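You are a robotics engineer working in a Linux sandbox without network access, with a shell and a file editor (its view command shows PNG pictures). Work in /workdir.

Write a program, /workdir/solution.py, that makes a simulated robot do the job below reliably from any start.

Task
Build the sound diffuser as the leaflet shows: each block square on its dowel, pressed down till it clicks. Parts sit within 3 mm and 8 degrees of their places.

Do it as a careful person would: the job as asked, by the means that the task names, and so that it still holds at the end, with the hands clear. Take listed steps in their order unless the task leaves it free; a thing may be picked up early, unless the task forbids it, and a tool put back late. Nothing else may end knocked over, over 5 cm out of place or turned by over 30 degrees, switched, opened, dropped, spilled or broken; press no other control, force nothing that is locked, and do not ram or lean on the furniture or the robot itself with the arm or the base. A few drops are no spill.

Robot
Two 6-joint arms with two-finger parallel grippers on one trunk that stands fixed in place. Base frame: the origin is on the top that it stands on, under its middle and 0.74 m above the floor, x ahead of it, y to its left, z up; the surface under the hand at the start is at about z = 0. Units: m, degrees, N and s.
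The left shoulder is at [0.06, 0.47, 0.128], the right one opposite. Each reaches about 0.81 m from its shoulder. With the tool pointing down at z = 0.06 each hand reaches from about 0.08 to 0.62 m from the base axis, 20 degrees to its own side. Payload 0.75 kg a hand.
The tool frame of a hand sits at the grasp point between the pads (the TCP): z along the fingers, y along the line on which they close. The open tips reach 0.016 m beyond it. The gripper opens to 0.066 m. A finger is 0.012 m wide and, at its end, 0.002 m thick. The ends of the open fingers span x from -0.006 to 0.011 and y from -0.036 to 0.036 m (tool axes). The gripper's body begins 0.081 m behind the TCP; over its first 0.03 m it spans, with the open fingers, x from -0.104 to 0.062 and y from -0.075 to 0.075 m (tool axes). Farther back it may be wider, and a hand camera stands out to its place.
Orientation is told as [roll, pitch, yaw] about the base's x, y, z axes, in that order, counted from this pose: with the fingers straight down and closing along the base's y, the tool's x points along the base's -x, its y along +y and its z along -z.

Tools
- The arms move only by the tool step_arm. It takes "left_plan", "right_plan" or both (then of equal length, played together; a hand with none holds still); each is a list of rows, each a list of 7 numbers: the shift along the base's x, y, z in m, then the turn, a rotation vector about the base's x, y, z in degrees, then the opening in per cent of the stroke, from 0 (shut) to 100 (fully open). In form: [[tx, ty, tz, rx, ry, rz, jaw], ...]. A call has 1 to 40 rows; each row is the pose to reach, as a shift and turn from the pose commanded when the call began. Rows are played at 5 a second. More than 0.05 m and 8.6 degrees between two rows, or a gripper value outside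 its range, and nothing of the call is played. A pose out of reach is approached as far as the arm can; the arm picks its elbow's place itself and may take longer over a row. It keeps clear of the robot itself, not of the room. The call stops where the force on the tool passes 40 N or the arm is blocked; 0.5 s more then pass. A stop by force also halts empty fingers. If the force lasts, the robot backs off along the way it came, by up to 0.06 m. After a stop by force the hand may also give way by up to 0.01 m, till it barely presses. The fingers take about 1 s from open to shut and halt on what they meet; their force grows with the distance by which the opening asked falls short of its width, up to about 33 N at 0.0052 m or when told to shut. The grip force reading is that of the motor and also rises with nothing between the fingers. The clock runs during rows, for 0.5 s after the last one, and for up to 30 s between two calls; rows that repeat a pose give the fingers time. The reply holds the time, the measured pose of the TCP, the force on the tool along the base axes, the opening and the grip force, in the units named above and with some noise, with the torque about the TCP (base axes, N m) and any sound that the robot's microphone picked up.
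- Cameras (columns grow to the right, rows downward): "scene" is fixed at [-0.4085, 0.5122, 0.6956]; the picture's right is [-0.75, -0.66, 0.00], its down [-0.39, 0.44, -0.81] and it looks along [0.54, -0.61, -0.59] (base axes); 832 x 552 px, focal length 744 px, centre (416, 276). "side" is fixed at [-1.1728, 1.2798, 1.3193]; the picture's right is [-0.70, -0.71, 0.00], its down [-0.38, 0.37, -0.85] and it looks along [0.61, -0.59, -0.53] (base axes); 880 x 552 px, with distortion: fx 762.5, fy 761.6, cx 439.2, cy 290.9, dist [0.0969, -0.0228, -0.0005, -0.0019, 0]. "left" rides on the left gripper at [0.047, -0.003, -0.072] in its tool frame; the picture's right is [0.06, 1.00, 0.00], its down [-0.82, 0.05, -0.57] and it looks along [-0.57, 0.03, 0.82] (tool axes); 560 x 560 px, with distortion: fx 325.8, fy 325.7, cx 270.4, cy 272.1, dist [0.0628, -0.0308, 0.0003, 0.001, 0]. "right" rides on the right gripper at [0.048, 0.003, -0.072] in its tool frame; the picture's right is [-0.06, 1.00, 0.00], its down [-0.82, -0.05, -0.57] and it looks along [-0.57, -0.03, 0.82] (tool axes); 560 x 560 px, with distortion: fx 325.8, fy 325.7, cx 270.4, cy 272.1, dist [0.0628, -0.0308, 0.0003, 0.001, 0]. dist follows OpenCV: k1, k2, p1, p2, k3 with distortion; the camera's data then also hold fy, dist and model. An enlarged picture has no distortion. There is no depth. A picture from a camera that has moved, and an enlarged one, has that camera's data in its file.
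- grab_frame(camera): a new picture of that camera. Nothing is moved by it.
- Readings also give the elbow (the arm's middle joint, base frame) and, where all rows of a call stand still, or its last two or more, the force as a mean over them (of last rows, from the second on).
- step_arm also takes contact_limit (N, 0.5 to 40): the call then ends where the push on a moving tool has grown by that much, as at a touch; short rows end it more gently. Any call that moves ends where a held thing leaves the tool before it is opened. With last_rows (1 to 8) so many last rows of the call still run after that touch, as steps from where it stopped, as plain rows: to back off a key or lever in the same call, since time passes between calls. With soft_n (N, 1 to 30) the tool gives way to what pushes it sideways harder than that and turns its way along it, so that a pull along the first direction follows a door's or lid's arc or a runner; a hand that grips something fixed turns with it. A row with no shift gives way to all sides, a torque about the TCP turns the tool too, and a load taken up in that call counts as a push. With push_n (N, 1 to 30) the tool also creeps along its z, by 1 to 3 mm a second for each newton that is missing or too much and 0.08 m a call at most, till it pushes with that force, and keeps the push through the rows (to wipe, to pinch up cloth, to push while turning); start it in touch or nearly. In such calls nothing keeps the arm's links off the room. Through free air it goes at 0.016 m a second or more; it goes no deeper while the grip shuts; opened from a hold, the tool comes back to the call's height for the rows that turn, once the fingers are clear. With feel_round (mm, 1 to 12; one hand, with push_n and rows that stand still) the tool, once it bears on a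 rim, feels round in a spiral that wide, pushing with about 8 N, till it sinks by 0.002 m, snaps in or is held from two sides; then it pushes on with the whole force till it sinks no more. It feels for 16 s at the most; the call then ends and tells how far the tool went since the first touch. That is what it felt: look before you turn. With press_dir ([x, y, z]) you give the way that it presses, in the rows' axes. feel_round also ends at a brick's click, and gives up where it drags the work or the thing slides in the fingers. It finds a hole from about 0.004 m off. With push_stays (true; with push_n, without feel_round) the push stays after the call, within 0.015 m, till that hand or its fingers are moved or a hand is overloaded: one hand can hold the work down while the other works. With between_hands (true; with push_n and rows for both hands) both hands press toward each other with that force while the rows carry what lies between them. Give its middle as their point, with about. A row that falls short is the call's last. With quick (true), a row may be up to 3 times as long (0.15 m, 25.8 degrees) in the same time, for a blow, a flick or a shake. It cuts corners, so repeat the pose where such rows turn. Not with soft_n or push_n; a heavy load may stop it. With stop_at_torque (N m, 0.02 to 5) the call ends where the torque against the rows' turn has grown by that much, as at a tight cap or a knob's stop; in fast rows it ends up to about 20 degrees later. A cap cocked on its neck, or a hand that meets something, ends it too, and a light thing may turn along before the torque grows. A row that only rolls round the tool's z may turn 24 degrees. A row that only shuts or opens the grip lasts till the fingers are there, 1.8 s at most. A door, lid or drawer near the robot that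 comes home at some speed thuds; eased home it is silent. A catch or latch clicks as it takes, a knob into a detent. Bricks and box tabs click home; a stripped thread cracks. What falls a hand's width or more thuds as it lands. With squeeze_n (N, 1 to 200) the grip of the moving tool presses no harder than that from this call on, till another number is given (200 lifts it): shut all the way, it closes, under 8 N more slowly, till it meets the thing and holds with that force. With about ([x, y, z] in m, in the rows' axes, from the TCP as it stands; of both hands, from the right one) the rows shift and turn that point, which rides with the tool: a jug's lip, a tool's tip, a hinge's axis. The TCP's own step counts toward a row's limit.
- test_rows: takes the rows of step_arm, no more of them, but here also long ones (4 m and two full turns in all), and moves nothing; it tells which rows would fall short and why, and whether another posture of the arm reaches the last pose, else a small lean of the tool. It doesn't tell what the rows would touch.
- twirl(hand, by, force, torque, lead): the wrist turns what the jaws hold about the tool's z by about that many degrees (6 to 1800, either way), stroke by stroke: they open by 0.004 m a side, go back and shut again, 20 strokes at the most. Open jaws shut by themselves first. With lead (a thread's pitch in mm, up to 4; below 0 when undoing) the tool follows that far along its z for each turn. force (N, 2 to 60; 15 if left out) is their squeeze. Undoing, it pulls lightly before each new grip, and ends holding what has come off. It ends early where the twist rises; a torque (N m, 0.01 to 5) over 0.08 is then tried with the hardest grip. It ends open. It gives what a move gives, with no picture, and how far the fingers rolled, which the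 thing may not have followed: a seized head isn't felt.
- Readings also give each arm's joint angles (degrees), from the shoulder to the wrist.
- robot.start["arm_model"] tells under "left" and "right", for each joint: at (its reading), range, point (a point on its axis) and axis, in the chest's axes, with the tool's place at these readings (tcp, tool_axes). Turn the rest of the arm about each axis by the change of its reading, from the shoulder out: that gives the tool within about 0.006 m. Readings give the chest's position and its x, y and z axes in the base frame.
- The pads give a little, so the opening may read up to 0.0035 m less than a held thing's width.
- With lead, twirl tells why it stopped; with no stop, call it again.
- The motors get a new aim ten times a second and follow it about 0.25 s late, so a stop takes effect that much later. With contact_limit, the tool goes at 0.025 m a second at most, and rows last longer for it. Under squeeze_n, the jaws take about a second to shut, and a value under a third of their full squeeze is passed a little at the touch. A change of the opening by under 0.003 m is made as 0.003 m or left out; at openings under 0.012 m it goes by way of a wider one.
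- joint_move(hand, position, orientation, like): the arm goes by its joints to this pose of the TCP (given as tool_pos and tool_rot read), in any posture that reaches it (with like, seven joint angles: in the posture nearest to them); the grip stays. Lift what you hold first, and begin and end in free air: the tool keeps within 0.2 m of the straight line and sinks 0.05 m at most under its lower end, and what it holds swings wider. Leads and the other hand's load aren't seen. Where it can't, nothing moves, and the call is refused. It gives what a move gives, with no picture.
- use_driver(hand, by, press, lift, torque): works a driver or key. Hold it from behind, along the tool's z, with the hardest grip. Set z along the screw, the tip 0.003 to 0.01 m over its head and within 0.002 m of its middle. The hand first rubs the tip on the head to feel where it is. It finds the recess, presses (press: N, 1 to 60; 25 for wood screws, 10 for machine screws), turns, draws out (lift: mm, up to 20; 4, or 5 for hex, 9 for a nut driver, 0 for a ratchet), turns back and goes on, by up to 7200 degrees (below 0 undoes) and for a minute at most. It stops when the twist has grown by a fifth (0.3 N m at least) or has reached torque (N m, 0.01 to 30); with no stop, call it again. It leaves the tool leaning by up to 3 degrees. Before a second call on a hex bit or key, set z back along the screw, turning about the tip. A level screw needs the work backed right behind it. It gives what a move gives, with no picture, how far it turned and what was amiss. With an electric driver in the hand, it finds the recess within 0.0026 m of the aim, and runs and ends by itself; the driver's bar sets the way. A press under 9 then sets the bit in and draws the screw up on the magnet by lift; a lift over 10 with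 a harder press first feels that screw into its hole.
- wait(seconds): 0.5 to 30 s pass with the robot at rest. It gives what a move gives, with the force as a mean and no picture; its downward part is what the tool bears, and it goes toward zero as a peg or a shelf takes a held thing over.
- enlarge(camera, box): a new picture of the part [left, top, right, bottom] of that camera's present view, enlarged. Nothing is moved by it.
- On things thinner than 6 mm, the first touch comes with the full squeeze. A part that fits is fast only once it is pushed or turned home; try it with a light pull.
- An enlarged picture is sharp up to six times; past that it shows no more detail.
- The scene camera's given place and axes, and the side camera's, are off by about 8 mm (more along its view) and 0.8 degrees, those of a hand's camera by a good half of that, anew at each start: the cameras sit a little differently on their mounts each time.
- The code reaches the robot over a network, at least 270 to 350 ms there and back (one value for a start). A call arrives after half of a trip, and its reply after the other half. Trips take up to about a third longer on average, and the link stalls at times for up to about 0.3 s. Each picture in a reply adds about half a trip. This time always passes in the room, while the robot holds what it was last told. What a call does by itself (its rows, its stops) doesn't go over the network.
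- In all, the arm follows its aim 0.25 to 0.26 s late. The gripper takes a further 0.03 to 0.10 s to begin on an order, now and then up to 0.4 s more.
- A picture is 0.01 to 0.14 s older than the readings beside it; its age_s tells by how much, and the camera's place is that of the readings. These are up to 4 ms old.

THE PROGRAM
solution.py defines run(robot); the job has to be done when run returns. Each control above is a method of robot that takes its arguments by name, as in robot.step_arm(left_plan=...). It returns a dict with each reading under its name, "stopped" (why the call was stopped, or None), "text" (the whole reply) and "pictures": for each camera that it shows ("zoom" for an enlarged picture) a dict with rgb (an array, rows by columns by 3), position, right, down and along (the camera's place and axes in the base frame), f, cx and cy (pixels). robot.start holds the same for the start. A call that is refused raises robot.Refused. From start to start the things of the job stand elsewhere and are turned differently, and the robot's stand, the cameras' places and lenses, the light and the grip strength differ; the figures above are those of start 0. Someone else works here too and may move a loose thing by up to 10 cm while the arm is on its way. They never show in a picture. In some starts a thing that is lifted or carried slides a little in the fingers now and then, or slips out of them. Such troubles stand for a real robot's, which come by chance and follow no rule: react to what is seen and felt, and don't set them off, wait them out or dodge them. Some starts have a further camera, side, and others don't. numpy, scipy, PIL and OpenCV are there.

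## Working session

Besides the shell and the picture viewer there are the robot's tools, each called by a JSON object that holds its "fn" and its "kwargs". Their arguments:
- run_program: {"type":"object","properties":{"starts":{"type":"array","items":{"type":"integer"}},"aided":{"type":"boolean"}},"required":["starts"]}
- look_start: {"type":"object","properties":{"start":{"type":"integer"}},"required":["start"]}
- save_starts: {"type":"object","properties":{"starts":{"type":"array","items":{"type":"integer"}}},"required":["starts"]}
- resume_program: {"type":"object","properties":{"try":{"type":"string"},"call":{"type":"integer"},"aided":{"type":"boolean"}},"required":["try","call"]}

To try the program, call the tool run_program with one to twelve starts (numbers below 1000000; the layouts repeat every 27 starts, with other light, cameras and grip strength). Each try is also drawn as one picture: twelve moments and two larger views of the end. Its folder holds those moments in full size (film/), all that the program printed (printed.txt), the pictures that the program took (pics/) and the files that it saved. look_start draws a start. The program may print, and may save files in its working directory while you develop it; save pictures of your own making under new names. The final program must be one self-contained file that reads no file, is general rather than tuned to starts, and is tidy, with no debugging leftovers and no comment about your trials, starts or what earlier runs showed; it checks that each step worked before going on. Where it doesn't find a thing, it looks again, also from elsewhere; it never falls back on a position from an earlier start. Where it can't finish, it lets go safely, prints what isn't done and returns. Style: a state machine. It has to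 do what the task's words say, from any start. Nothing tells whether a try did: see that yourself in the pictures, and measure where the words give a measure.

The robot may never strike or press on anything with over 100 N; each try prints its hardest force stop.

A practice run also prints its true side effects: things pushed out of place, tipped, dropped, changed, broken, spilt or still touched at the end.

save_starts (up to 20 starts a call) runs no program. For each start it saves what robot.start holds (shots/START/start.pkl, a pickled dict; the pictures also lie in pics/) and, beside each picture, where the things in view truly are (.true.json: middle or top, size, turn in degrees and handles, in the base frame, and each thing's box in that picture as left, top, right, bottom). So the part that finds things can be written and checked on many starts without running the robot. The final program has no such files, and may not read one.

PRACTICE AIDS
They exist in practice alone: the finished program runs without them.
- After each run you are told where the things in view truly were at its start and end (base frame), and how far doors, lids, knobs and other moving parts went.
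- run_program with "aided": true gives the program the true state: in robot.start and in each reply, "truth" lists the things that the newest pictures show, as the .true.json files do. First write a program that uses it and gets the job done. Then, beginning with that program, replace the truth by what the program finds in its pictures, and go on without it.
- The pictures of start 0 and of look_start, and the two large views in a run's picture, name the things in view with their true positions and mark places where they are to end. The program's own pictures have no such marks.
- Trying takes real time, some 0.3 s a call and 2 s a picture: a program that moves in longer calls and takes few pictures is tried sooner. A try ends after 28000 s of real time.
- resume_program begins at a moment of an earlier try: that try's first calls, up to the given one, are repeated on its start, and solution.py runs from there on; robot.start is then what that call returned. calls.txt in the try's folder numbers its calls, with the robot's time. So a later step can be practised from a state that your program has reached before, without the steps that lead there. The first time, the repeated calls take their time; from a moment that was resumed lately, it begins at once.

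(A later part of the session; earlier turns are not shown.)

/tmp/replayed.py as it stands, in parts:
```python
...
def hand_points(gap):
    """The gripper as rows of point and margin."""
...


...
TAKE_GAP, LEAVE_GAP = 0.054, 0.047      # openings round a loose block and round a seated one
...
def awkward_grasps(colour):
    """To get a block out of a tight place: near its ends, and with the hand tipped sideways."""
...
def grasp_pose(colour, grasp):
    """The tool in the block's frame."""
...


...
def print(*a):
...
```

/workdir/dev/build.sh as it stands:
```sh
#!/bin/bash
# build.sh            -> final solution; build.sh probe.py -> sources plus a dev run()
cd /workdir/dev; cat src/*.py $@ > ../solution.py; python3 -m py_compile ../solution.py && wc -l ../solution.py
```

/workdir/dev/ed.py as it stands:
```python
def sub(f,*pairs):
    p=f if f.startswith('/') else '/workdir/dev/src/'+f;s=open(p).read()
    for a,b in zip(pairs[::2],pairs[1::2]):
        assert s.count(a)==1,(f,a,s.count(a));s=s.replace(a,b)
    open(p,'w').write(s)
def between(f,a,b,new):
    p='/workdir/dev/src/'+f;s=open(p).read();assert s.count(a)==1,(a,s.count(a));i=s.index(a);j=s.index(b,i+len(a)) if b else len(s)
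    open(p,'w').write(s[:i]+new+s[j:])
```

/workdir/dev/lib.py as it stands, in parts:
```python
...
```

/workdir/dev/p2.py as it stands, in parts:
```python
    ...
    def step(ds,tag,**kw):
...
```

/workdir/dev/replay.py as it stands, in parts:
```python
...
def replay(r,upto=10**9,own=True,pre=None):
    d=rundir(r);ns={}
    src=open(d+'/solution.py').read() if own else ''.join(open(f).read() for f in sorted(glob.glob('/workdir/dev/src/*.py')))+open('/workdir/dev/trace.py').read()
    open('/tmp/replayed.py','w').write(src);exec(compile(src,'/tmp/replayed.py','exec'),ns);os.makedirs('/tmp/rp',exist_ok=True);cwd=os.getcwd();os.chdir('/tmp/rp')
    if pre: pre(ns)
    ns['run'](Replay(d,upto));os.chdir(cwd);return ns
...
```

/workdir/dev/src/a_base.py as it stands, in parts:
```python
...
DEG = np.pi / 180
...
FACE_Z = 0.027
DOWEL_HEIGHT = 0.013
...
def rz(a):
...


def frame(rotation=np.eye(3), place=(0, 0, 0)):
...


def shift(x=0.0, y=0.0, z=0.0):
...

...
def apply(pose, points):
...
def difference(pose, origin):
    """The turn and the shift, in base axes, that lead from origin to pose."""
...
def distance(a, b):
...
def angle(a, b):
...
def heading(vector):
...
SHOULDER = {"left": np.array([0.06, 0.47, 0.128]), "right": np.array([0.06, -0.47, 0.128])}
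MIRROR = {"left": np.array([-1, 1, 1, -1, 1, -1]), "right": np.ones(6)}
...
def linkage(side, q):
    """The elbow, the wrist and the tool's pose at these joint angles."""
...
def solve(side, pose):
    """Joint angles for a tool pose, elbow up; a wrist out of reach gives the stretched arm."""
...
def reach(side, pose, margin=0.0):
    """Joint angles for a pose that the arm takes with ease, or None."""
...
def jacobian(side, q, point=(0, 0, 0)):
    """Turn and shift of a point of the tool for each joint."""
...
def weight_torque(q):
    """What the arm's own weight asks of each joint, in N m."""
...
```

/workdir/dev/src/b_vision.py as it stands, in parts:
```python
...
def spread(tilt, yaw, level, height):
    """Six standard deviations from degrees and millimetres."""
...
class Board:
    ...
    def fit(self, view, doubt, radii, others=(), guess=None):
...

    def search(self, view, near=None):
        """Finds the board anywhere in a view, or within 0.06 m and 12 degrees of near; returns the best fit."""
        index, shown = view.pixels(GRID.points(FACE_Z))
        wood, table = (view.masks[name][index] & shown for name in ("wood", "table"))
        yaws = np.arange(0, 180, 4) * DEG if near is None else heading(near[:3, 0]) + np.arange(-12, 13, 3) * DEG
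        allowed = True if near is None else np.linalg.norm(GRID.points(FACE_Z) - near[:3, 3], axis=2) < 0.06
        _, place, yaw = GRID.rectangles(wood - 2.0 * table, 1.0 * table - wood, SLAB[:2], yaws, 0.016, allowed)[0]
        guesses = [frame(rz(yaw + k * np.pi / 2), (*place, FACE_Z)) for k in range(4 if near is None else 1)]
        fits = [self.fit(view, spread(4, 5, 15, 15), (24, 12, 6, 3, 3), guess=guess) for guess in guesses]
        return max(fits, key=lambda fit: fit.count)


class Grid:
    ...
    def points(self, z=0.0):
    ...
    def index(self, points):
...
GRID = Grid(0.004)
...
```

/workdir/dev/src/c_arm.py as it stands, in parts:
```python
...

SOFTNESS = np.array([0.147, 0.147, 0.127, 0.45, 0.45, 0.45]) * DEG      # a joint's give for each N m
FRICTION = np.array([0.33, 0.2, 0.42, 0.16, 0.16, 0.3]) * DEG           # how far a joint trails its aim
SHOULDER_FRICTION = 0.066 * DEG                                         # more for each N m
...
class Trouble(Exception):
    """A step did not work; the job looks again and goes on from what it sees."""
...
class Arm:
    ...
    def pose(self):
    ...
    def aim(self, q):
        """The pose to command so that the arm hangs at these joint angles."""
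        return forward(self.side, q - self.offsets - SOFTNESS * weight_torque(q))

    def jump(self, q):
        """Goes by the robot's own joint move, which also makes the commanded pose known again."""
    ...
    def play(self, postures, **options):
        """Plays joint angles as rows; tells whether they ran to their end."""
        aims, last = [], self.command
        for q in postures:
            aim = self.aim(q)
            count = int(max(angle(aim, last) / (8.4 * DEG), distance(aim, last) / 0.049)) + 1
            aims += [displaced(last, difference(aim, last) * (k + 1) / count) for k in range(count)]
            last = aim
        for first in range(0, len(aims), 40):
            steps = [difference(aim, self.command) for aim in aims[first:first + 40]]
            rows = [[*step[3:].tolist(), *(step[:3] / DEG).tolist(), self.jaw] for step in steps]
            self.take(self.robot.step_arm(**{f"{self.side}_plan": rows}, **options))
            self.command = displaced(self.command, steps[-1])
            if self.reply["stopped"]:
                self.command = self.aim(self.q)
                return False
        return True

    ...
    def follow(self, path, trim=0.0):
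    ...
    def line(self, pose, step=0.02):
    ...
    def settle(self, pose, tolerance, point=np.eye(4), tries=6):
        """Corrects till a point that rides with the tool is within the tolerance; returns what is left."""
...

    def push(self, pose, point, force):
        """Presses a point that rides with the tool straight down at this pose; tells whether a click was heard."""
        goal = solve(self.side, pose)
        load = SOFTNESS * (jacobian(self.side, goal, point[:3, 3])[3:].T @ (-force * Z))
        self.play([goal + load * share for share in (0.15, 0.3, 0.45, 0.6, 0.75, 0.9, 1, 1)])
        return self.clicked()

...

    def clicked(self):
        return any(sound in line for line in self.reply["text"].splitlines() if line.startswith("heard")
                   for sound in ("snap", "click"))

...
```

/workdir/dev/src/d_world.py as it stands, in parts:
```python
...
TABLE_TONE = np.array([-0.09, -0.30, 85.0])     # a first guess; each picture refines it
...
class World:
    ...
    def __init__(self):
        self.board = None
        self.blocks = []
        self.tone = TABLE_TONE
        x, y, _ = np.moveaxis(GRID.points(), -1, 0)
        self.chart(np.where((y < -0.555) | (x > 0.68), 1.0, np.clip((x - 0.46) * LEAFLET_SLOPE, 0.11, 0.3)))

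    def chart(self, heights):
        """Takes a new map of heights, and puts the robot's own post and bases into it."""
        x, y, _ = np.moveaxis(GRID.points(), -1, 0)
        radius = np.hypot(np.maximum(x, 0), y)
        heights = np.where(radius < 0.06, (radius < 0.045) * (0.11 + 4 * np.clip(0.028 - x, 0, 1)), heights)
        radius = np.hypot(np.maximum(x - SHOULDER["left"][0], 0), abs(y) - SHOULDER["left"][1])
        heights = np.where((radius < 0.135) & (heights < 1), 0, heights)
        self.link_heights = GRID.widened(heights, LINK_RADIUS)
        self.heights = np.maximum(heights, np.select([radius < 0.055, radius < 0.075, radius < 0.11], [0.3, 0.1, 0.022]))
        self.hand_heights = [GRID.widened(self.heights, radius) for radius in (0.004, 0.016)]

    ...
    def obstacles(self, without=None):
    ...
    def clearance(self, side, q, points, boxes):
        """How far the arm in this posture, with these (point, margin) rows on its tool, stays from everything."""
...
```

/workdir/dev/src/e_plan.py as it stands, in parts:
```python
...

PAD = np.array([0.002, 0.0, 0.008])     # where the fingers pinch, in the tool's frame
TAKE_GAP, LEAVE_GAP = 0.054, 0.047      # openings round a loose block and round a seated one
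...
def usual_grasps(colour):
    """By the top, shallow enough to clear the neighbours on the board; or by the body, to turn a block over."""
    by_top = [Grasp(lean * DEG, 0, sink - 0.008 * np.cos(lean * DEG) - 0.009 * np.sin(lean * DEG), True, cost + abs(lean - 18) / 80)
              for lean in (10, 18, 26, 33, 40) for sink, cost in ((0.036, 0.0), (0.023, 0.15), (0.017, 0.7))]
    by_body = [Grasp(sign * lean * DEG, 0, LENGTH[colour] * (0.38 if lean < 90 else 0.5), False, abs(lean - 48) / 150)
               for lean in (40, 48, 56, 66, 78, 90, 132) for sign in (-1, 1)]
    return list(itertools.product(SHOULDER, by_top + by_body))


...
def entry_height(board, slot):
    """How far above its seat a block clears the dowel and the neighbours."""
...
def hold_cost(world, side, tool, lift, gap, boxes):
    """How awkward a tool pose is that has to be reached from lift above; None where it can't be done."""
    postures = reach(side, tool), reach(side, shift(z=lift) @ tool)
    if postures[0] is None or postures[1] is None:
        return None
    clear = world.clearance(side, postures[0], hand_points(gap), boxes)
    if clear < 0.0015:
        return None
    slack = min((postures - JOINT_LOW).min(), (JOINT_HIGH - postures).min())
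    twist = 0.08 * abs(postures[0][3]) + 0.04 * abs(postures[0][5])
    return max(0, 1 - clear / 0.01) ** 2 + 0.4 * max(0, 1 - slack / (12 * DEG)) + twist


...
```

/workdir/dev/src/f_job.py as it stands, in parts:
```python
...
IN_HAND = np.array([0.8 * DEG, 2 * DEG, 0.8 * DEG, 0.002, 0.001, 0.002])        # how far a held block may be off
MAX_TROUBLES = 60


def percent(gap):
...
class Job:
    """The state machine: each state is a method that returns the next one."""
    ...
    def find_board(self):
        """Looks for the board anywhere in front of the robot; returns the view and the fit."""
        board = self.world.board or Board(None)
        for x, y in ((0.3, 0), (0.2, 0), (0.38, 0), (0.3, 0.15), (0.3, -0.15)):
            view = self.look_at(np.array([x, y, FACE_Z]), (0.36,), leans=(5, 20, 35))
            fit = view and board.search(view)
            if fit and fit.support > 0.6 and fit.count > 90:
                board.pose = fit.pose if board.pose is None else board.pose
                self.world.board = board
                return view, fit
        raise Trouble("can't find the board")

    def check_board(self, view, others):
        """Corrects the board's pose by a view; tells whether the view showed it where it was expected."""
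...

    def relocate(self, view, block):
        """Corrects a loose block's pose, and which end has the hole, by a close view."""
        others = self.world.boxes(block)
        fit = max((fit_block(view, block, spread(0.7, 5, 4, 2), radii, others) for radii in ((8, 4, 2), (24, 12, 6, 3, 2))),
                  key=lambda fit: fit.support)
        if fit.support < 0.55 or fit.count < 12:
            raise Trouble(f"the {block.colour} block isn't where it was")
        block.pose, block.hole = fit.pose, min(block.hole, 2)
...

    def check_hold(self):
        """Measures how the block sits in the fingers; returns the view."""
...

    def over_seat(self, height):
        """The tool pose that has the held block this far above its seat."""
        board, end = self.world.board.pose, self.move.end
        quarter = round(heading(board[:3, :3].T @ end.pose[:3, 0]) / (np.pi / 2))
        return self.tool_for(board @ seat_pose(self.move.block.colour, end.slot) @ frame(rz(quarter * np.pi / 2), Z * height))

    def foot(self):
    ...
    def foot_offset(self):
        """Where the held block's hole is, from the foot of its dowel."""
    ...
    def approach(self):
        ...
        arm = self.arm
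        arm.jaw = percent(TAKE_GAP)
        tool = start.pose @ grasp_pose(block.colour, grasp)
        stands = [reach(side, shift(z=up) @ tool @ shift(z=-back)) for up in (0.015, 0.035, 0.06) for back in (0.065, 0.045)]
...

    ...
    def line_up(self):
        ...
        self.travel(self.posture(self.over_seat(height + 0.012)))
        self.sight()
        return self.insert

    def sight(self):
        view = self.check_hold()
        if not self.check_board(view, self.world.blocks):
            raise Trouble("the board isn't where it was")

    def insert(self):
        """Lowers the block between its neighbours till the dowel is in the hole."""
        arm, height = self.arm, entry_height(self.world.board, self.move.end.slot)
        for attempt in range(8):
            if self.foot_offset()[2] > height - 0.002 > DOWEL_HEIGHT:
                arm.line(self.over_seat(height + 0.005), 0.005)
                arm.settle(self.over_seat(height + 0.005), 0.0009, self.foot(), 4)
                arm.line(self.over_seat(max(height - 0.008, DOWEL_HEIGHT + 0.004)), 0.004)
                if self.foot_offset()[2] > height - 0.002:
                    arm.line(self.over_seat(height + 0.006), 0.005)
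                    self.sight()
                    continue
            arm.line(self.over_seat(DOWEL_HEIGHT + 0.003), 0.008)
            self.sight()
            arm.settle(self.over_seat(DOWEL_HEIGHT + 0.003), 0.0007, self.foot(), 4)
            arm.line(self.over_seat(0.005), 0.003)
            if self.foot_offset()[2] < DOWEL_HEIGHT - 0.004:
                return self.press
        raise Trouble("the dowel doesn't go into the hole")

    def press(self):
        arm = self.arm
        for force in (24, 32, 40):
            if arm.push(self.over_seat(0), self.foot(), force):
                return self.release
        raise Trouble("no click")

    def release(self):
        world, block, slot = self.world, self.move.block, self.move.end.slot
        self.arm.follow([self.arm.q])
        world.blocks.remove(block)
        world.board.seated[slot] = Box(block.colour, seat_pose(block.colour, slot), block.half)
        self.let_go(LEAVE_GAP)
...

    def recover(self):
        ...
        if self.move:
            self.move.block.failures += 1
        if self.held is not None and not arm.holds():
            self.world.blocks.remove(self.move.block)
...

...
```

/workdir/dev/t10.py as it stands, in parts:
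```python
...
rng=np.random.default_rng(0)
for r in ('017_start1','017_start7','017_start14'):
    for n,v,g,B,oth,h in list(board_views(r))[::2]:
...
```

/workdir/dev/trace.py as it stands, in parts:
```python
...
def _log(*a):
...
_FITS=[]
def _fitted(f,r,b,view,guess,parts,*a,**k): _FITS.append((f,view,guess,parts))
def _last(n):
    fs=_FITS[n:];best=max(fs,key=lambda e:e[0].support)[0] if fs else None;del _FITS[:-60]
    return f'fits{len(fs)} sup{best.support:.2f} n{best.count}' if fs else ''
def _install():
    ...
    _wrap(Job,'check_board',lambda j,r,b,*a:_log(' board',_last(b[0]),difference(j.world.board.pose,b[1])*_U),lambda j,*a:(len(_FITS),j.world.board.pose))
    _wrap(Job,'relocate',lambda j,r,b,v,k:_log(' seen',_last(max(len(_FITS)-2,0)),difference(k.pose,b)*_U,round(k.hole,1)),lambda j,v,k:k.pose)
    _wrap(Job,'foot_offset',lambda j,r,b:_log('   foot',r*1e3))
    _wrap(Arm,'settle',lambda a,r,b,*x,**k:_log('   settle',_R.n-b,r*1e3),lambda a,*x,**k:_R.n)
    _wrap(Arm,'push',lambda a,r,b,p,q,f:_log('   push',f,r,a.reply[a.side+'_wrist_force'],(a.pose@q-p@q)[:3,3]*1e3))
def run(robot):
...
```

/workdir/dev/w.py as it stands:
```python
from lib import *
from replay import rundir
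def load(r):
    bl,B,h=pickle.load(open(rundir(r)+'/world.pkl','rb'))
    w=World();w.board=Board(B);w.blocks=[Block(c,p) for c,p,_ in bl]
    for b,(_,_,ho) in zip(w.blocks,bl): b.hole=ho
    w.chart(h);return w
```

{"fn": "run_program", "kwargs": {"starts": [1]}}

```text
start 1: the program ran to its end; ended at 157 s after 452 calls; force stops 0; side effects: none; picture: runs/018_start1/film.png
truly, at the start (base frame, m): dowel board middle [0.237, 0.036, 0.02], turned 91.0 degrees; cream block middle [0.315, 0.222, 0.015], turned -83.0 degrees; cream block middle [0.149, -0.176, 0.015], turned -39.0 degrees; cream block middle [0.178, 0.229, 0.015], turned 150.0 degrees; cream block middle [0.397, -0.081, 0.015], turned 31.0 degrees; yellow block middle [0.476, -0.358, 0.019], turned -8.0 degrees; yellow block middle [0.097, 0.26, 0.019], turned 153.0 degrees; yellow block middle [0.494, -0.08, 0.019], turned 177.0 degrees; yellow block middle [0.488, 0.177, 0.019], turned 0.0 degrees; red block middle [0.393, -0.199, 0.019], turned -106.0 degrees; red block middle [0.137, -0.252, 0.019], turned 179.0 degrees; red block middle [0.236, -0.37, 0.019], turned -85.0 degrees; red block middle [0.495, 0.354, 0.019], turned -144.0 degrees; teal block middle [0.478, 0.083, 0.019], turned -86.0 degrees; teal block middle [0.403, 0.257, 0.019], turned -159.0 degrees; teal block middle [0.449, -0.49, 0.019], turned -162.0 degrees
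truly, at the end (base frame, m): dowel board middle [0.237, 0.036, 0.02], turned 91.0 degrees; cream block middle [0.315, 0.222, 0.015], turned -83.0 degrees; cream block middle [0.149, -0.176, 0.015], turned -39.0 degrees; cream block middle [0.178, 0.229, 0.015], turned 150.0 degrees; cream block middle [0.397, -0.081, 0.015], turned 31.0 degrees; yellow block middle [0.476, -0.358, 0.019], turned -8.0 degrees; yellow block middle [0.097, 0.26, 0.019], turned 153.0 degrees; yellow block middle [0.494, -0.08, 0.019], turned 177.0 degrees; yellow block middle [0.488, 0.177, 0.019], turned 0.0 degrees; red block middle [0.393, -0.199, 0.019], turned -106.0 degrees; red block middle [0.137, -0.252, 0.019], turned 179.0 degrees; red block middle [0.236, -0.37, 0.019], turned -85.0 degrees; red block middle [0.495, 0.354, 0.019], turned -144.0 degrees; teal block middle [0.478, 0.083, 0.019], turned -86.0 degrees; teal block middle [0.403, 0.257, 0.019], turned -159.0 degrees; teal block middle [0.449, -0.49, 0.019], turned -162.0 degrees
```

```bash
cd /workdir/dev; cat > t9.py <<'EOF'
from lib import *
import re,collections
D=pickle.load(open('../runs/018_start1/probe.pkl','rb'))
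C=collections.Counter(re.sub(r'[-\d.]+','#',t)[:150] for _,_,t in D)
for k,v in C.most_common(8): print(v,k)
for s,p,t in [d for d in D if 'body' in d[2]][:3]: print(len(p),t[:600])
EOF
python3 t9.py
```

```text
361 every row is in reach
12 left hand would fall short: row # (row #: the arm would meet the robot's body; short by # m and # degrees; no clear posture reaches the last pose from
9 right hand would fall short: row # (row #: the arm would meet the robot's body; short by # m and # degrees; no clear posture reaches the last pose fro
9 right hand would fall short: row #, #, #, #, #, #, # (row #: joint # at its end (# is at the shoulder); short by # m and # degrees; another posture of
7 left hand would fall short: row #, #, #, #, #, #, #, # (row #: joint # at its end (# is at the shoulder); short by # m and # degrees; another posture 
7 right hand would fall short: row #, #, #, #, #, #, #, # (row #: joint # at its end (# is at the shoulder); short by # m and # degrees; another posture
6 left hand would fall short: row #, #, #, #, #, #, # (row #: joint # at its end (# is at the shoulder); short by # m and # degrees; another posture of 
6 right hand would fall short: row #, #, #, # (row #: joint # at its end (# is at the shoulder); short by # m and # degrees; another posture of the arm 
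21 right hand would fall short: row 21 (row 21: the arm would meet the robot's body; short by 0.018 m and 0.0 degrees; no clear posture reaches the last pose from here; it does with the tool turned by [-7.0, 22.0, -19.0] degrees about the base axes)
20 right hand would fall short: row 20 (row 20: the arm would meet the robot's body; short by 0.019 m and 1.0 degrees; no clear posture reaches the last pose from here; it does with the tool turned by [-10.0, 9.0, 6.0] degrees about the base axes)
21 left hand would fall short: row 21 (row 21: the arm would meet the robot's body; short by 0.027 m and 0.0 degrees; no clear posture reaches the last pose from here)
```

```bash
cd /workdir/dev; cat > t9.py <<'EOF'
from lib import *
import re,collections
D=pickle.load(open('../runs/018_start1/probe.pkl','rb'))
P=hand_points(.054)[:,:3]
def feats(s,q):
    e,w,t=linkage(s,q);at=apply(t,P);d=np.linalg.norm(at[:,:2]-SHOULDER[s][:2],axis=1);i=d.argmin()
    dp=np.linalg.norm(at[:,:2],axis=1);k=dp.argmin()
    return 'q%s base d%.3f z%.3f part%s tcp d%.3f z%.3f wrist d%.3f z%.3f| post d%.3f z%.3f'%((q*MIRROR[s]/DEG).round().astype(int),d[i],at[i,2],(P[i]*1e3).round().astype(int),np.linalg.norm(t[:2,3]-SHOULDER[s][:2]),t[2,3],np.linalg.norm(w[:2]-SHOULDER[s][:2]),w[2],dp[k],at[k,2])
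n=0
for s,p,t in D:
    if 'at its end' in t and n<5:
        n+=1;m=re.search(r'\(row (\d+): (joint \d)',t);print(s,len(p),re.search(r'row ([\d, ]+)',t)[1],m[2],(p[int(m[1])-1]/DEG).round(),(p[-1]/DEG).round())
print(collections.Counter(re.search(r'joint \d',t)[0] for s,p,t in D if 'at its end' in t))
for s,p,t in D:
    if 'body' in t:
        m=re.search(r'\(row (\d+):.*?short by ([\d.]+) m',t);print(s[0],m[2],feats(s,p[int(m[1])-1]))
print('ok closest')
ok=[(s,p[-1]) for s,p,t in D if 'every' in t]
for s,q in sorted(ok,key=lambda e:np.linalg.norm(linkage(*e)[2][:2,3]-SHOULDER[e[0]][:2]))[:14]: print(s[0],'     ',feats(s,q))
EOF
python3 t9.py
```

```text
right 22 14, 15, 16, 17, 18, 19, 20, 21, 22  joint 6 [  76.  -24.  116.    9.  100. -108.] [  96.  -17.  138.   12.   75. -148.]
left 21 14, 15, 16, 17, 18, 19, 20, 21  joint 6 [-56. -20. 114.  -6. 102. 128.] [-67. -11. 134.  -7.  77. 162.]
left 18 14, 15, 16, 17, 18  joint 6 [-99. -26. 123.  32.  82.  80.] [-109.  -19.  140.   40.   63.   75.]
right 22 14, 15, 16, 17, 18, 19, 20, 21, 22  joint 6 [  75.   -9.  104.  -16.   69. -108.] [  90.    5.  122.  -31.   36. -116.]
right 21 14, 15, 16, 17, 18, 19, 20, 21  joint 6 [ 82. -21. 119. -27.  63. -93.] [101.  -9. 139. -57.  33. -89.]
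Counter({'joint 6': 65})
r 0.018 q[ 86  -3 143 -13  78 166] base d0.097 z0.197 part[-108  -26 -105] tcp d0.128 z0.048 wrist d0.236 z0.203| post d0.237 z0.158
r 0.019 q[ -25  -13  156   42   60 -140] base d0.085 z0.126 part[ -10   76 -107] tcp d0.172 z0.035 wrist d0.172 z0.193| post d0.446 z0.184
l 0.027 q[ 56 -11 142 -17  79 157] base d0.104 z0.217 part[-108   26 -105] tcp d0.143 z0.069 wrist d0.228 z0.235| post d0.306 z0.191
r 0.008 q[ -14  -30  149   22   71 -123] base d0.074 z0.196 part[ -31   76 -107] tcp d0.150 z0.086 wrist d0.163 z0.269| post d0.415 z0.225
r 0.015 q[ -30  -13  147   28   86 -152] base d0.077 z0.166 part[-31  76 -79] tcp d0.136 z0.089 wrist d0.208 z0.227| post d0.461 z0.083
l 0.01 q[ 69 -11 154  39  51  50] base d0.103 z0.074 part[-31  76 -79] tcp d0.191 z0.021 wrist d0.183 z0.194| post d0.216 z0.105
r 0.025 q[  20  -13  148   15   64 -152] base d0.099 z0.176 part[-108   26 -105] tcp d0.149 z0.038 wrist d0.204 z0.222| post d0.361 z0.176
l 0.007 q[  41  -22  154   38   77 -138] base d0.069 z0.185 part[ -31  -76 -107] tcp d0.154 z0.086 wrist d0.167 z0.231| post d0.278 z0.165
l 0.007 q[ 94   8 134   0  91   0] base d0.109 z0.059 part[11 27 16] tcp d0.126 z0.060 wrist d0.285 z0.181| post d0.163 z0.065
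l 0.026 q[  28   -5  148   27   68 -153] base d0.092 z0.117 part[-31 -76 -79] tcp d0.153 z0.035 wrist d0.213 z0.194| post d0.321 z0.117
r 0.014 q[ 98 -13 148 -29  76 148] base d0.080 z0.146 part[-31 -76 -79] tcp d0.148 z0.066 wrist d0.202 z0.219| post d0.242 z0.174
r 0.037 q[ 10 -23 164  56  35  73] base d0.085 z0.094 part[-108  -26 -150] tcp d0.205 z0.027 wrist d0.128 z0.194| post d0.366 z0.110
r 0.018 q[75 30 91 32 79 52] base d0.353 z0.126 part[ 31 -76 -79] tcp d0.421 z0.043 wrist d0.460 z0.206| post d0.050 z0.037
l 0.018 q[ 78 -25 155   1  51  80] base d0.080 z0.142 part[  31   76 -107] tcp d0.158 z0.035 wrist d0.158 z0.235| post d0.246 z0.114
l 0.015 q[ -7 -10 143  23  86  24] base d0.092 z0.139 part[ 32  52 -45] tcp d0.134 z0.085 wrist d0.224 z0.228| post d0.415 z0.081
l 0.005 q[ 31 -30 145   7  77  29] base d0.089 z0.148 part[ 32  52 -45] tcp d0.136 z0.097 wrist d0.172 z0.292| post d0.339 z0.181
l 0.013 q[ 49 -21 153   5  47 102] base d0.091 z0.134 part[ -31   76 -107] tcp d0.174 z0.030 wrist d0.171 z0.229| post d0.309 z0.109
r 0.013 q[ 75 -20 155 -24  50 -67] base d0.089 z0.127 part[ -10   76 -107] tcp d0.170 z0.028 wrist d0.166 z0.218| post d0.255 z0.137
l 0.019 q[ 28 -20 144  -7  82 -12] base d0.089 z0.179 part[ 65 -10 -75] tcp d0.116 z0.083 wrist d0.200 z0.262| post d0.373 z0.165
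l 0.03 q[ 69 -13 147 -24  72 148] base d0.087 z0.140 part[-31  76 -79] tcp d0.149 z0.057 wrist d0.205 z0.224| post d0.297 z0.179
l 0.006 q[  9 -11 139  10  83  15] base d0.112 z0.072 part[11 30 16] tcp d0.142 z0.080 wrist d0.238 z0.250| post d0.408 z0.164
l 0.015 q[ 16  -5 142   4  78   4] base d0.103 z0.042 part[11 27 16] tcp d0.124 z0.049 wrist d0.236 z0.213| post d0.390 z0.132
l 0.033 q[ 99 -32 155   8  56 -83] base d0.066 z0.156 part[  31  -76 -107] tcp d0.151 z0.053 wrist d0.145 z0.251| post d0.249 z0.135
l 0.01 q[  51  -24  155   37   69 -130] base d0.074 z0.117 part[ 31 -76 -79] tcp d0.164 z0.073 wrist d0.160 z0.232| post d0.260 z0.155
ok closest
r       q[ 49  -7 135   3 102   3] base d0.085 z0.117 part[ 11 -27  16] tcp d0.105 z0.119 wrist d0.259 z0.245| post d0.293 z0.163
l       q[ 59 -43 149   3  79  27] base d0.062 z0.187 part[ 65  10 -75] tcp d0.111 z0.106 wrist d0.128 z0.305| post d0.303 z0.210
l       q[ 90 -33 143  -4  83 -16] base d0.080 z0.203 part[ 65 -10 -75] tcp d0.126 z0.116 wrist d0.168 z0.310| post d0.212 z0.238
l       q[ 53 -19 136  -7  93 168] base d0.083 z0.267 part[-108   26 -105] tcp d0.128 z0.122 wrist d0.226 z0.293| post d0.303 z0.198
l       q[ 82 -22 143  -5  81 -13] base d0.097 z0.185 part[ 65 -10 -75] tcp d0.132 z0.091 wrist d0.201 z0.277| post d0.200 z0.191
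r       q[ 48 -14 141  27  97  27] base d0.090 z0.179 part[ 32 -52 -45] tcp d0.134 z0.125 wrist d0.226 z0.252| post d0.267 z0.199
l       q[ 65 -39 150   2  68 -64] base d0.058 z0.199 part[  31  -76 -107] tcp d0.141 z0.094 wrist d0.138 z0.293| post d0.251 z0.203
l       q[ -15   -8  136   20   95 -159] base d0.108 z0.104 part[ -6 -30  16] tcp d0.142 z0.111 wrist d0.254 z0.248| post d0.455 z0.104
l       q[ 97 -32 143  -8  78 140] base d0.083 z0.194 part[-31  76 -79] tcp d0.145 z0.111 wrist d0.171 z0.307| post d0.248 z0.210
r       q[ 72 -32 147  23  78  57] base d0.070 z0.217 part[  31  -76 -107] tcp d0.146 z0.107 wrist d0.162 z0.288| post d0.252 z0.183
l       q[ 75  -4 134 -22  98 159] base d0.114 z0.110 part[-6 30 16] tcp d0.148 z0.115 wrist d0.268 z0.237| post d0.241 z0.191
r       q[ 85 -41 148  -1  68   7] base d0.077 z0.196 part[ 65 -10 -96] tcp d0.149 z0.104 wrist d0.135 z0.303| post d0.230 z0.217
l       q[ 92 -22 146 -36  91 -41] base d0.073 z0.204 part[ 31 -76 -79] tcp d0.152 z0.129 wrist d0.190 z0.260| post d0.243 z0.146
r       q[ 81 -38 143   0  75  11] base d0.087 z0.220 part[ 65 -10 -96] tcp d0.153 z0.124 wrist d0.151 z0.324| post d0.231 z0.230
```

```bash
cd /workdir/dev; python3 - <<'EOF'
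from ed import *
sub('d_world.py','(radius < 0.045) * (0.11','(radius < 0.052) * (0.11',
'np.select([radius < 0.055, radius < 0.075, radius < 0.11], [0.3, 0.1, 0.022])','np.select([radius < 0.055, radius < 0.088, radius < 0.113], [0.3, 0.185, 0.15])')
sub('c_arm.py','''        for first in range(0, len(aims), 40):
            steps = [difference(aim, self.command) for aim in aims[first:first + 40]]
''','''        while aims:
            steps = [difference(aim, self.command) for aim in aims[:40]]
            steps = list(itertools.takewhile(lambda step: np.linalg.norm(step[:3]) < 160 * DEG, steps))
            aims = aims[len(steps):]
''')
EOF
cat > t9.py <<'EOF'
from w import *
w=load('017_start7');b=min(w.blocks,key=lambda b:np.linalg.norm(b.pose[:2,3]-(.6,.37)));col=b.colour
boxes=w.obstacles(b);print(b.pose[:3,3],b.pose[:3,2]);L=[]
x,y,_=np.moveaxis(GRID.points(),-1,0);row=GRID.index(np.array([.6,0]))[0];e=np.flatnonzero(np.diff(w.heights[row]>0));print(y[0,e],x[:,0][w.heights[:,GRID.index(np.array([.6,.1]))[1]]>0][:60:10])
for side,g in awkward_grasps(col):
    for k in range(4):
        tool=b.pose@frame(rz(k*np.pi/2))@grasp_pose(col,g)
        if tool[2,2]<.05 and abs(tool[2,1])<.72 and reach(side,tool) is not None:
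            q=solve(side,tool);P=hand_points(TAKE_GAP);at=apply(tool,P[:,:3]);c=at[:,2]-w.hand_heights[0][GRID.index(at)]
            L.append((w.clearance(side,q,P,boxes),side,k,round(g.lean/DEG),round(g.roll/DEG),g.depth,reach(side,shift(z=.04)@tool) is not None,at[c.argmin()],P[c.argmin()]))
for l in sorted(L,key=lambda l:-l[0])[:8]: print(l)
EOF
python3 t9.py
```

```text
[0.6  0.37 0.02] [0.72 0.69 0.  ]
[-0.59 -0.12  0.31  0.52] [0.53 0.57 0.61 0.65 0.69 0.73]
(-0.00044171946698208075, 'left', 2, -90, 18, 0.025, True, array([0.57, 0.39, 0.  ]), array([-0.01, -0.03,  0.02,  0.  ]))
(-0.00044514827828563957, 'left', 0, 90, -18, 0.025, True, array([0.57, 0.39, 0.  ]), array([0.01, 0.03, 0.02, 0.  ]))
(-0.00048629401392872706, 'left', 2, -90, 18, 0.038000000000000006, True, array([0.56, 0.38, 0.  ]), array([-0.01, -0.03,  0.02,  0.  ]))
(-0.0004897228252322304, 'left', 0, 90, -18, 0.038000000000000006, True, array([0.56, 0.38, 0.  ]), array([0.01, 0.03, 0.02, 0.  ]))
(-0.000841481856717119, 'left', 2, -90, 18, 0.012, True, array([0.58, 0.4 , 0.  ]), array([-0.01, -0.03,  0.02,  0.  ]))
(-0.0028358132708279915, 'left', 0, 90, -18, 0.012, True, array([0.58, 0.4 , 0.  ]), array([0.01, 0.03, 0.02, 0.  ]))
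(-0.0034292667761169765, 'left', 0, 105, -18, 0.025, True, array([ 0.58,  0.39, -0.  ]), array([0.01, 0.03, 0.02, 0.  ]))
(-0.009869196702988192, 'left', 2, -105, 18, 0.038000000000000006, True, array([0.58, 0.31, 0.07]), array([-0.03,  0.05, -0.04,  0.  ]))
```

```bash
cd /workdir/dev; python3 - <<'EOF'
from ed import *
sub('c_arm.py','''SOFTNESS = np.array([0.147, 0.147, 0.127, 0.45, 0.45, 0.45]) * DEG      # a joint's give for each N m
''','''SOFTNESS = np.array([0.29, 0.29, 0.25, 0.9, 0.9, 0.9]) * DEG            # a joint's give for each N m
SAG = SOFTNESS / 2                                                      # the same under the arm's own weight
''','q - self.offsets - SOFTNESS * weight_torque(q)','q - self.offsets - SAG * weight_torque(q)')
between('c_arm.py','    def push(self','    def clicked','''    def push(self, pose, point, force, first=0.0):
        """Presses a point that rides with the tool straight down at this pose, from a first force up to this one."""
        goal = solve(self.side, pose)
        give = SOFTNESS * (jacobian(self.side, goal, point[:3, 3])[3:].T @ -Z)
        self.play([goal + give * load for load in (*np.arange(first + 2, force, 2), force, force)])

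''')
sub('e_plan.py','PAD = np.array([0.002, 0.0, 0.008])','PAD = np.array([0.0, 0.0, 0.012])  ',
'sink - 0.008 * np.cos(lean * DEG) - 0.009 * np.sin(lean * DEG)','sink - 0.004 * np.cos(lean * DEG) - 0.011 * np.sin(lean * DEG)',
'''    return max(0, 1 - clear / 0.01) ** 2 + 0.4 * max(0, 1 - slack / (12 * DEG)) + twist''',
'''    failed = sum(distance(pose, tool) < 0.02 and angle(pose, tool) < 13 * DEG for pose in world.mishaps[side])
    return max(0, 1 - clear / 0.01) ** 2 + 0.4 * max(0, 1 - slack / (12 * DEG)) + twist + 1.5 * failed''')
sub('d_world.py','''        self.tone = TABLE_TONE
''','''        self.tone = TABLE_TONE
        self.mishaps = {side: [] for side in SHOULDER}      # tool poses at which something went wrong
''')
sub('b_vision.py','''    def search(self, view, near=None):''','''    def refit(self, view, others):
        """The best fit within a few millimetres of the board's last pose."""
        level = frame(rz(heading(self.pose[:3, 0])), (*self.pose[:2, 3], FACE_Z))
        steps = [0 * X] + [rz(turn * DEG) @ X * 0.003 for turn in range(0, 360, 60)]
        fits = [self.fit(view, spread(0.3, 0.5, 2, 1), (8, 4, 2), others, shift(*step) @ level) for step in steps]
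        if max(fit.support for fit in fits) < 0.55:
            fits.append(self.fit(view, spread(0.3, 3, 8, 1), (24, 12, 8, 4, 2), others, level))
        return max(fits, key=lambda fit: fit.count)

    def search(self, view, near=None):''')
between('f_job.py','        board = self.world.board\n        for doubt, radii','    def relocate','''        fit = self.world.board.refit(view, others)
        if fit.support > 0.5 and fit.count > 20:
            self.world.board.pose = fit.pose
        return self.world.board.pose is fit.pose

''')
sub('f_job.py','''    def over_seat(self, height):
        """The tool pose that has the held block this far above its seat."""''','''    def over_seat(self, height, aside=(0, 0)):
        """The tool pose that has the held block this far above its seat."""''',
'frame(rz(quarter * np.pi / 2), Z * height))','frame(rz(quarter * np.pi / 2), (*aside, height)))',
'''MAX_TROUBLES = 60
''','''AIMS = [(radius * np.cos(2.4 * k), radius * np.sin(2.4 * k))                    # for the hole, in a widening spiral
        for k, radius in enumerate(0.0006 * np.sqrt(np.maximum(np.arange(14) - 2, 0)))]
MAX_TROUBLES = 60
''',
'''            self.move.block.failures += 1
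''','''            block, side, grasp, start, end = self.move
            block.failures += 1
            self.world.mishaps[side].append((start if self.held is None else end).pose @ grasp_pose(block.colour, grasp))
''','''        arm.jaw = percent(TAKE_GAP)
''','''        arm.jump(arm.q)
        arm.jaw = percent(TAKE_GAP)
''')
between('f_job.py','        self.sight()\n        return self.insert','    def release','''        self.sight()
        return self.enter if height > DOWEL_HEIGHT else self.insert

    def sight(self):
        view = self.check_hold()
        if not self.check_board(view, self.world.blocks):
            raise Trouble("the board isn't where it was")

    def feel_way(self, level, depth, tolerance):
        """Lowers the block lightly past a level at which it may catch, aiming anew till it gets by."""
        arm, drift = self.arm, np.zeros(2)
        for aim in AIMS:
            arm.line(self.over_seat(level + 0.003, aim - drift), 0.008)
            self.sight()
            arm.settle(self.over_seat(level + 0.002, aim - drift), tolerance, self.foot(), 3)
            arm.line(self.over_seat(level - depth, aim - drift), 0.003)
            offset = self.foot_offset()
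            if offset[2] < level - 0.0045:
                return
            drift = np.clip(drift + 0.4 * (offset[:2] - aim), -0.002, 0.002)
        raise Trouble(f"the {self.move.block.colour} block doesn't go down")

    def enter(self):
        """Lowers the block in between its neighbours."""
        self.feel_way(entry_height(self.world.board, self.move.end.slot), 0.009, 0.001)
        return self.insert

    def insert(self):
        """Gets the dowel into the hole."""
        self.feel_way(DOWEL_HEIGHT, 0.009, 0.0007)
        return self.press

    def press(self):
        for first, force in ((0, 18), (18, 24), (24, 30), (30, 35)):
            self.arm.push(self.over_seat(0), self.foot(), force, first)
            if self.arm.clicked():
                return self.release
        raise Trouble("no click")

''')
sub('trace.py',"lambda a,r,b,p,q,f:_log('   push',f,r,","lambda a,r,b,p,q,f,*x:_log('   push',f,")
EOF
cat > e4.py <<'EOF'


MAX_TROUBLES=14
_or=Job.release
def _release(self):
    self.arm.follow([self.arm.q]);self.sight();_log('SEATED',self.move.block.colour,self.foot_offset()*1e3,(self.world.board.pose[:3,:3].T@self.arm.pose[:3,0]).round(1))
    return _or(self)
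_release.__name__='release';Job.release=_release
EOF
./build.sh e4.py trace.py; python3 t8.py 017_start7 017_start1
```

```text
1582 ../solution.py
moves 40 seated 20 time 54
moves 41 seated 20 time 62Traceback (most recent call last):
  File "<stdin>", line 95, in <module>
  File "/workdir/dev/ed.py", line 2, in sub
    p=f if f.startswith('/') else '/workdir/dev/src/'+f;s=open(p).read()
                                                          ~~~~^^^
FileNotFoundError: [Errno 2] No such file or directory: '/workdir/dev/src/trace.py'
```

```bash
cd /workdir/dev; python3 - <<'EOF'
from ed import *
sub('/workdir/dev/trace.py',"lambda a,r,b,p,q,f:_log('   push',f,r,","lambda a,r,b,p,q,f,*x:_log('   push',f,","del _FITS[:-60]","del _FITS[:]","_last(max(len(_FITS)-2,0))","_last(max(len(_FITS)-2,0))","_FITS.append((f,view,guess,parts))","_FITS.append((f,))")
EOF
./build.sh e4.py trace.py; (for i in $(seq 1 40); do sleep 45; free -m | sed -n 2p; uptime; done > /tmp/mem.txt 2>&1 &)
```

```text
1582 ../solution.py
```

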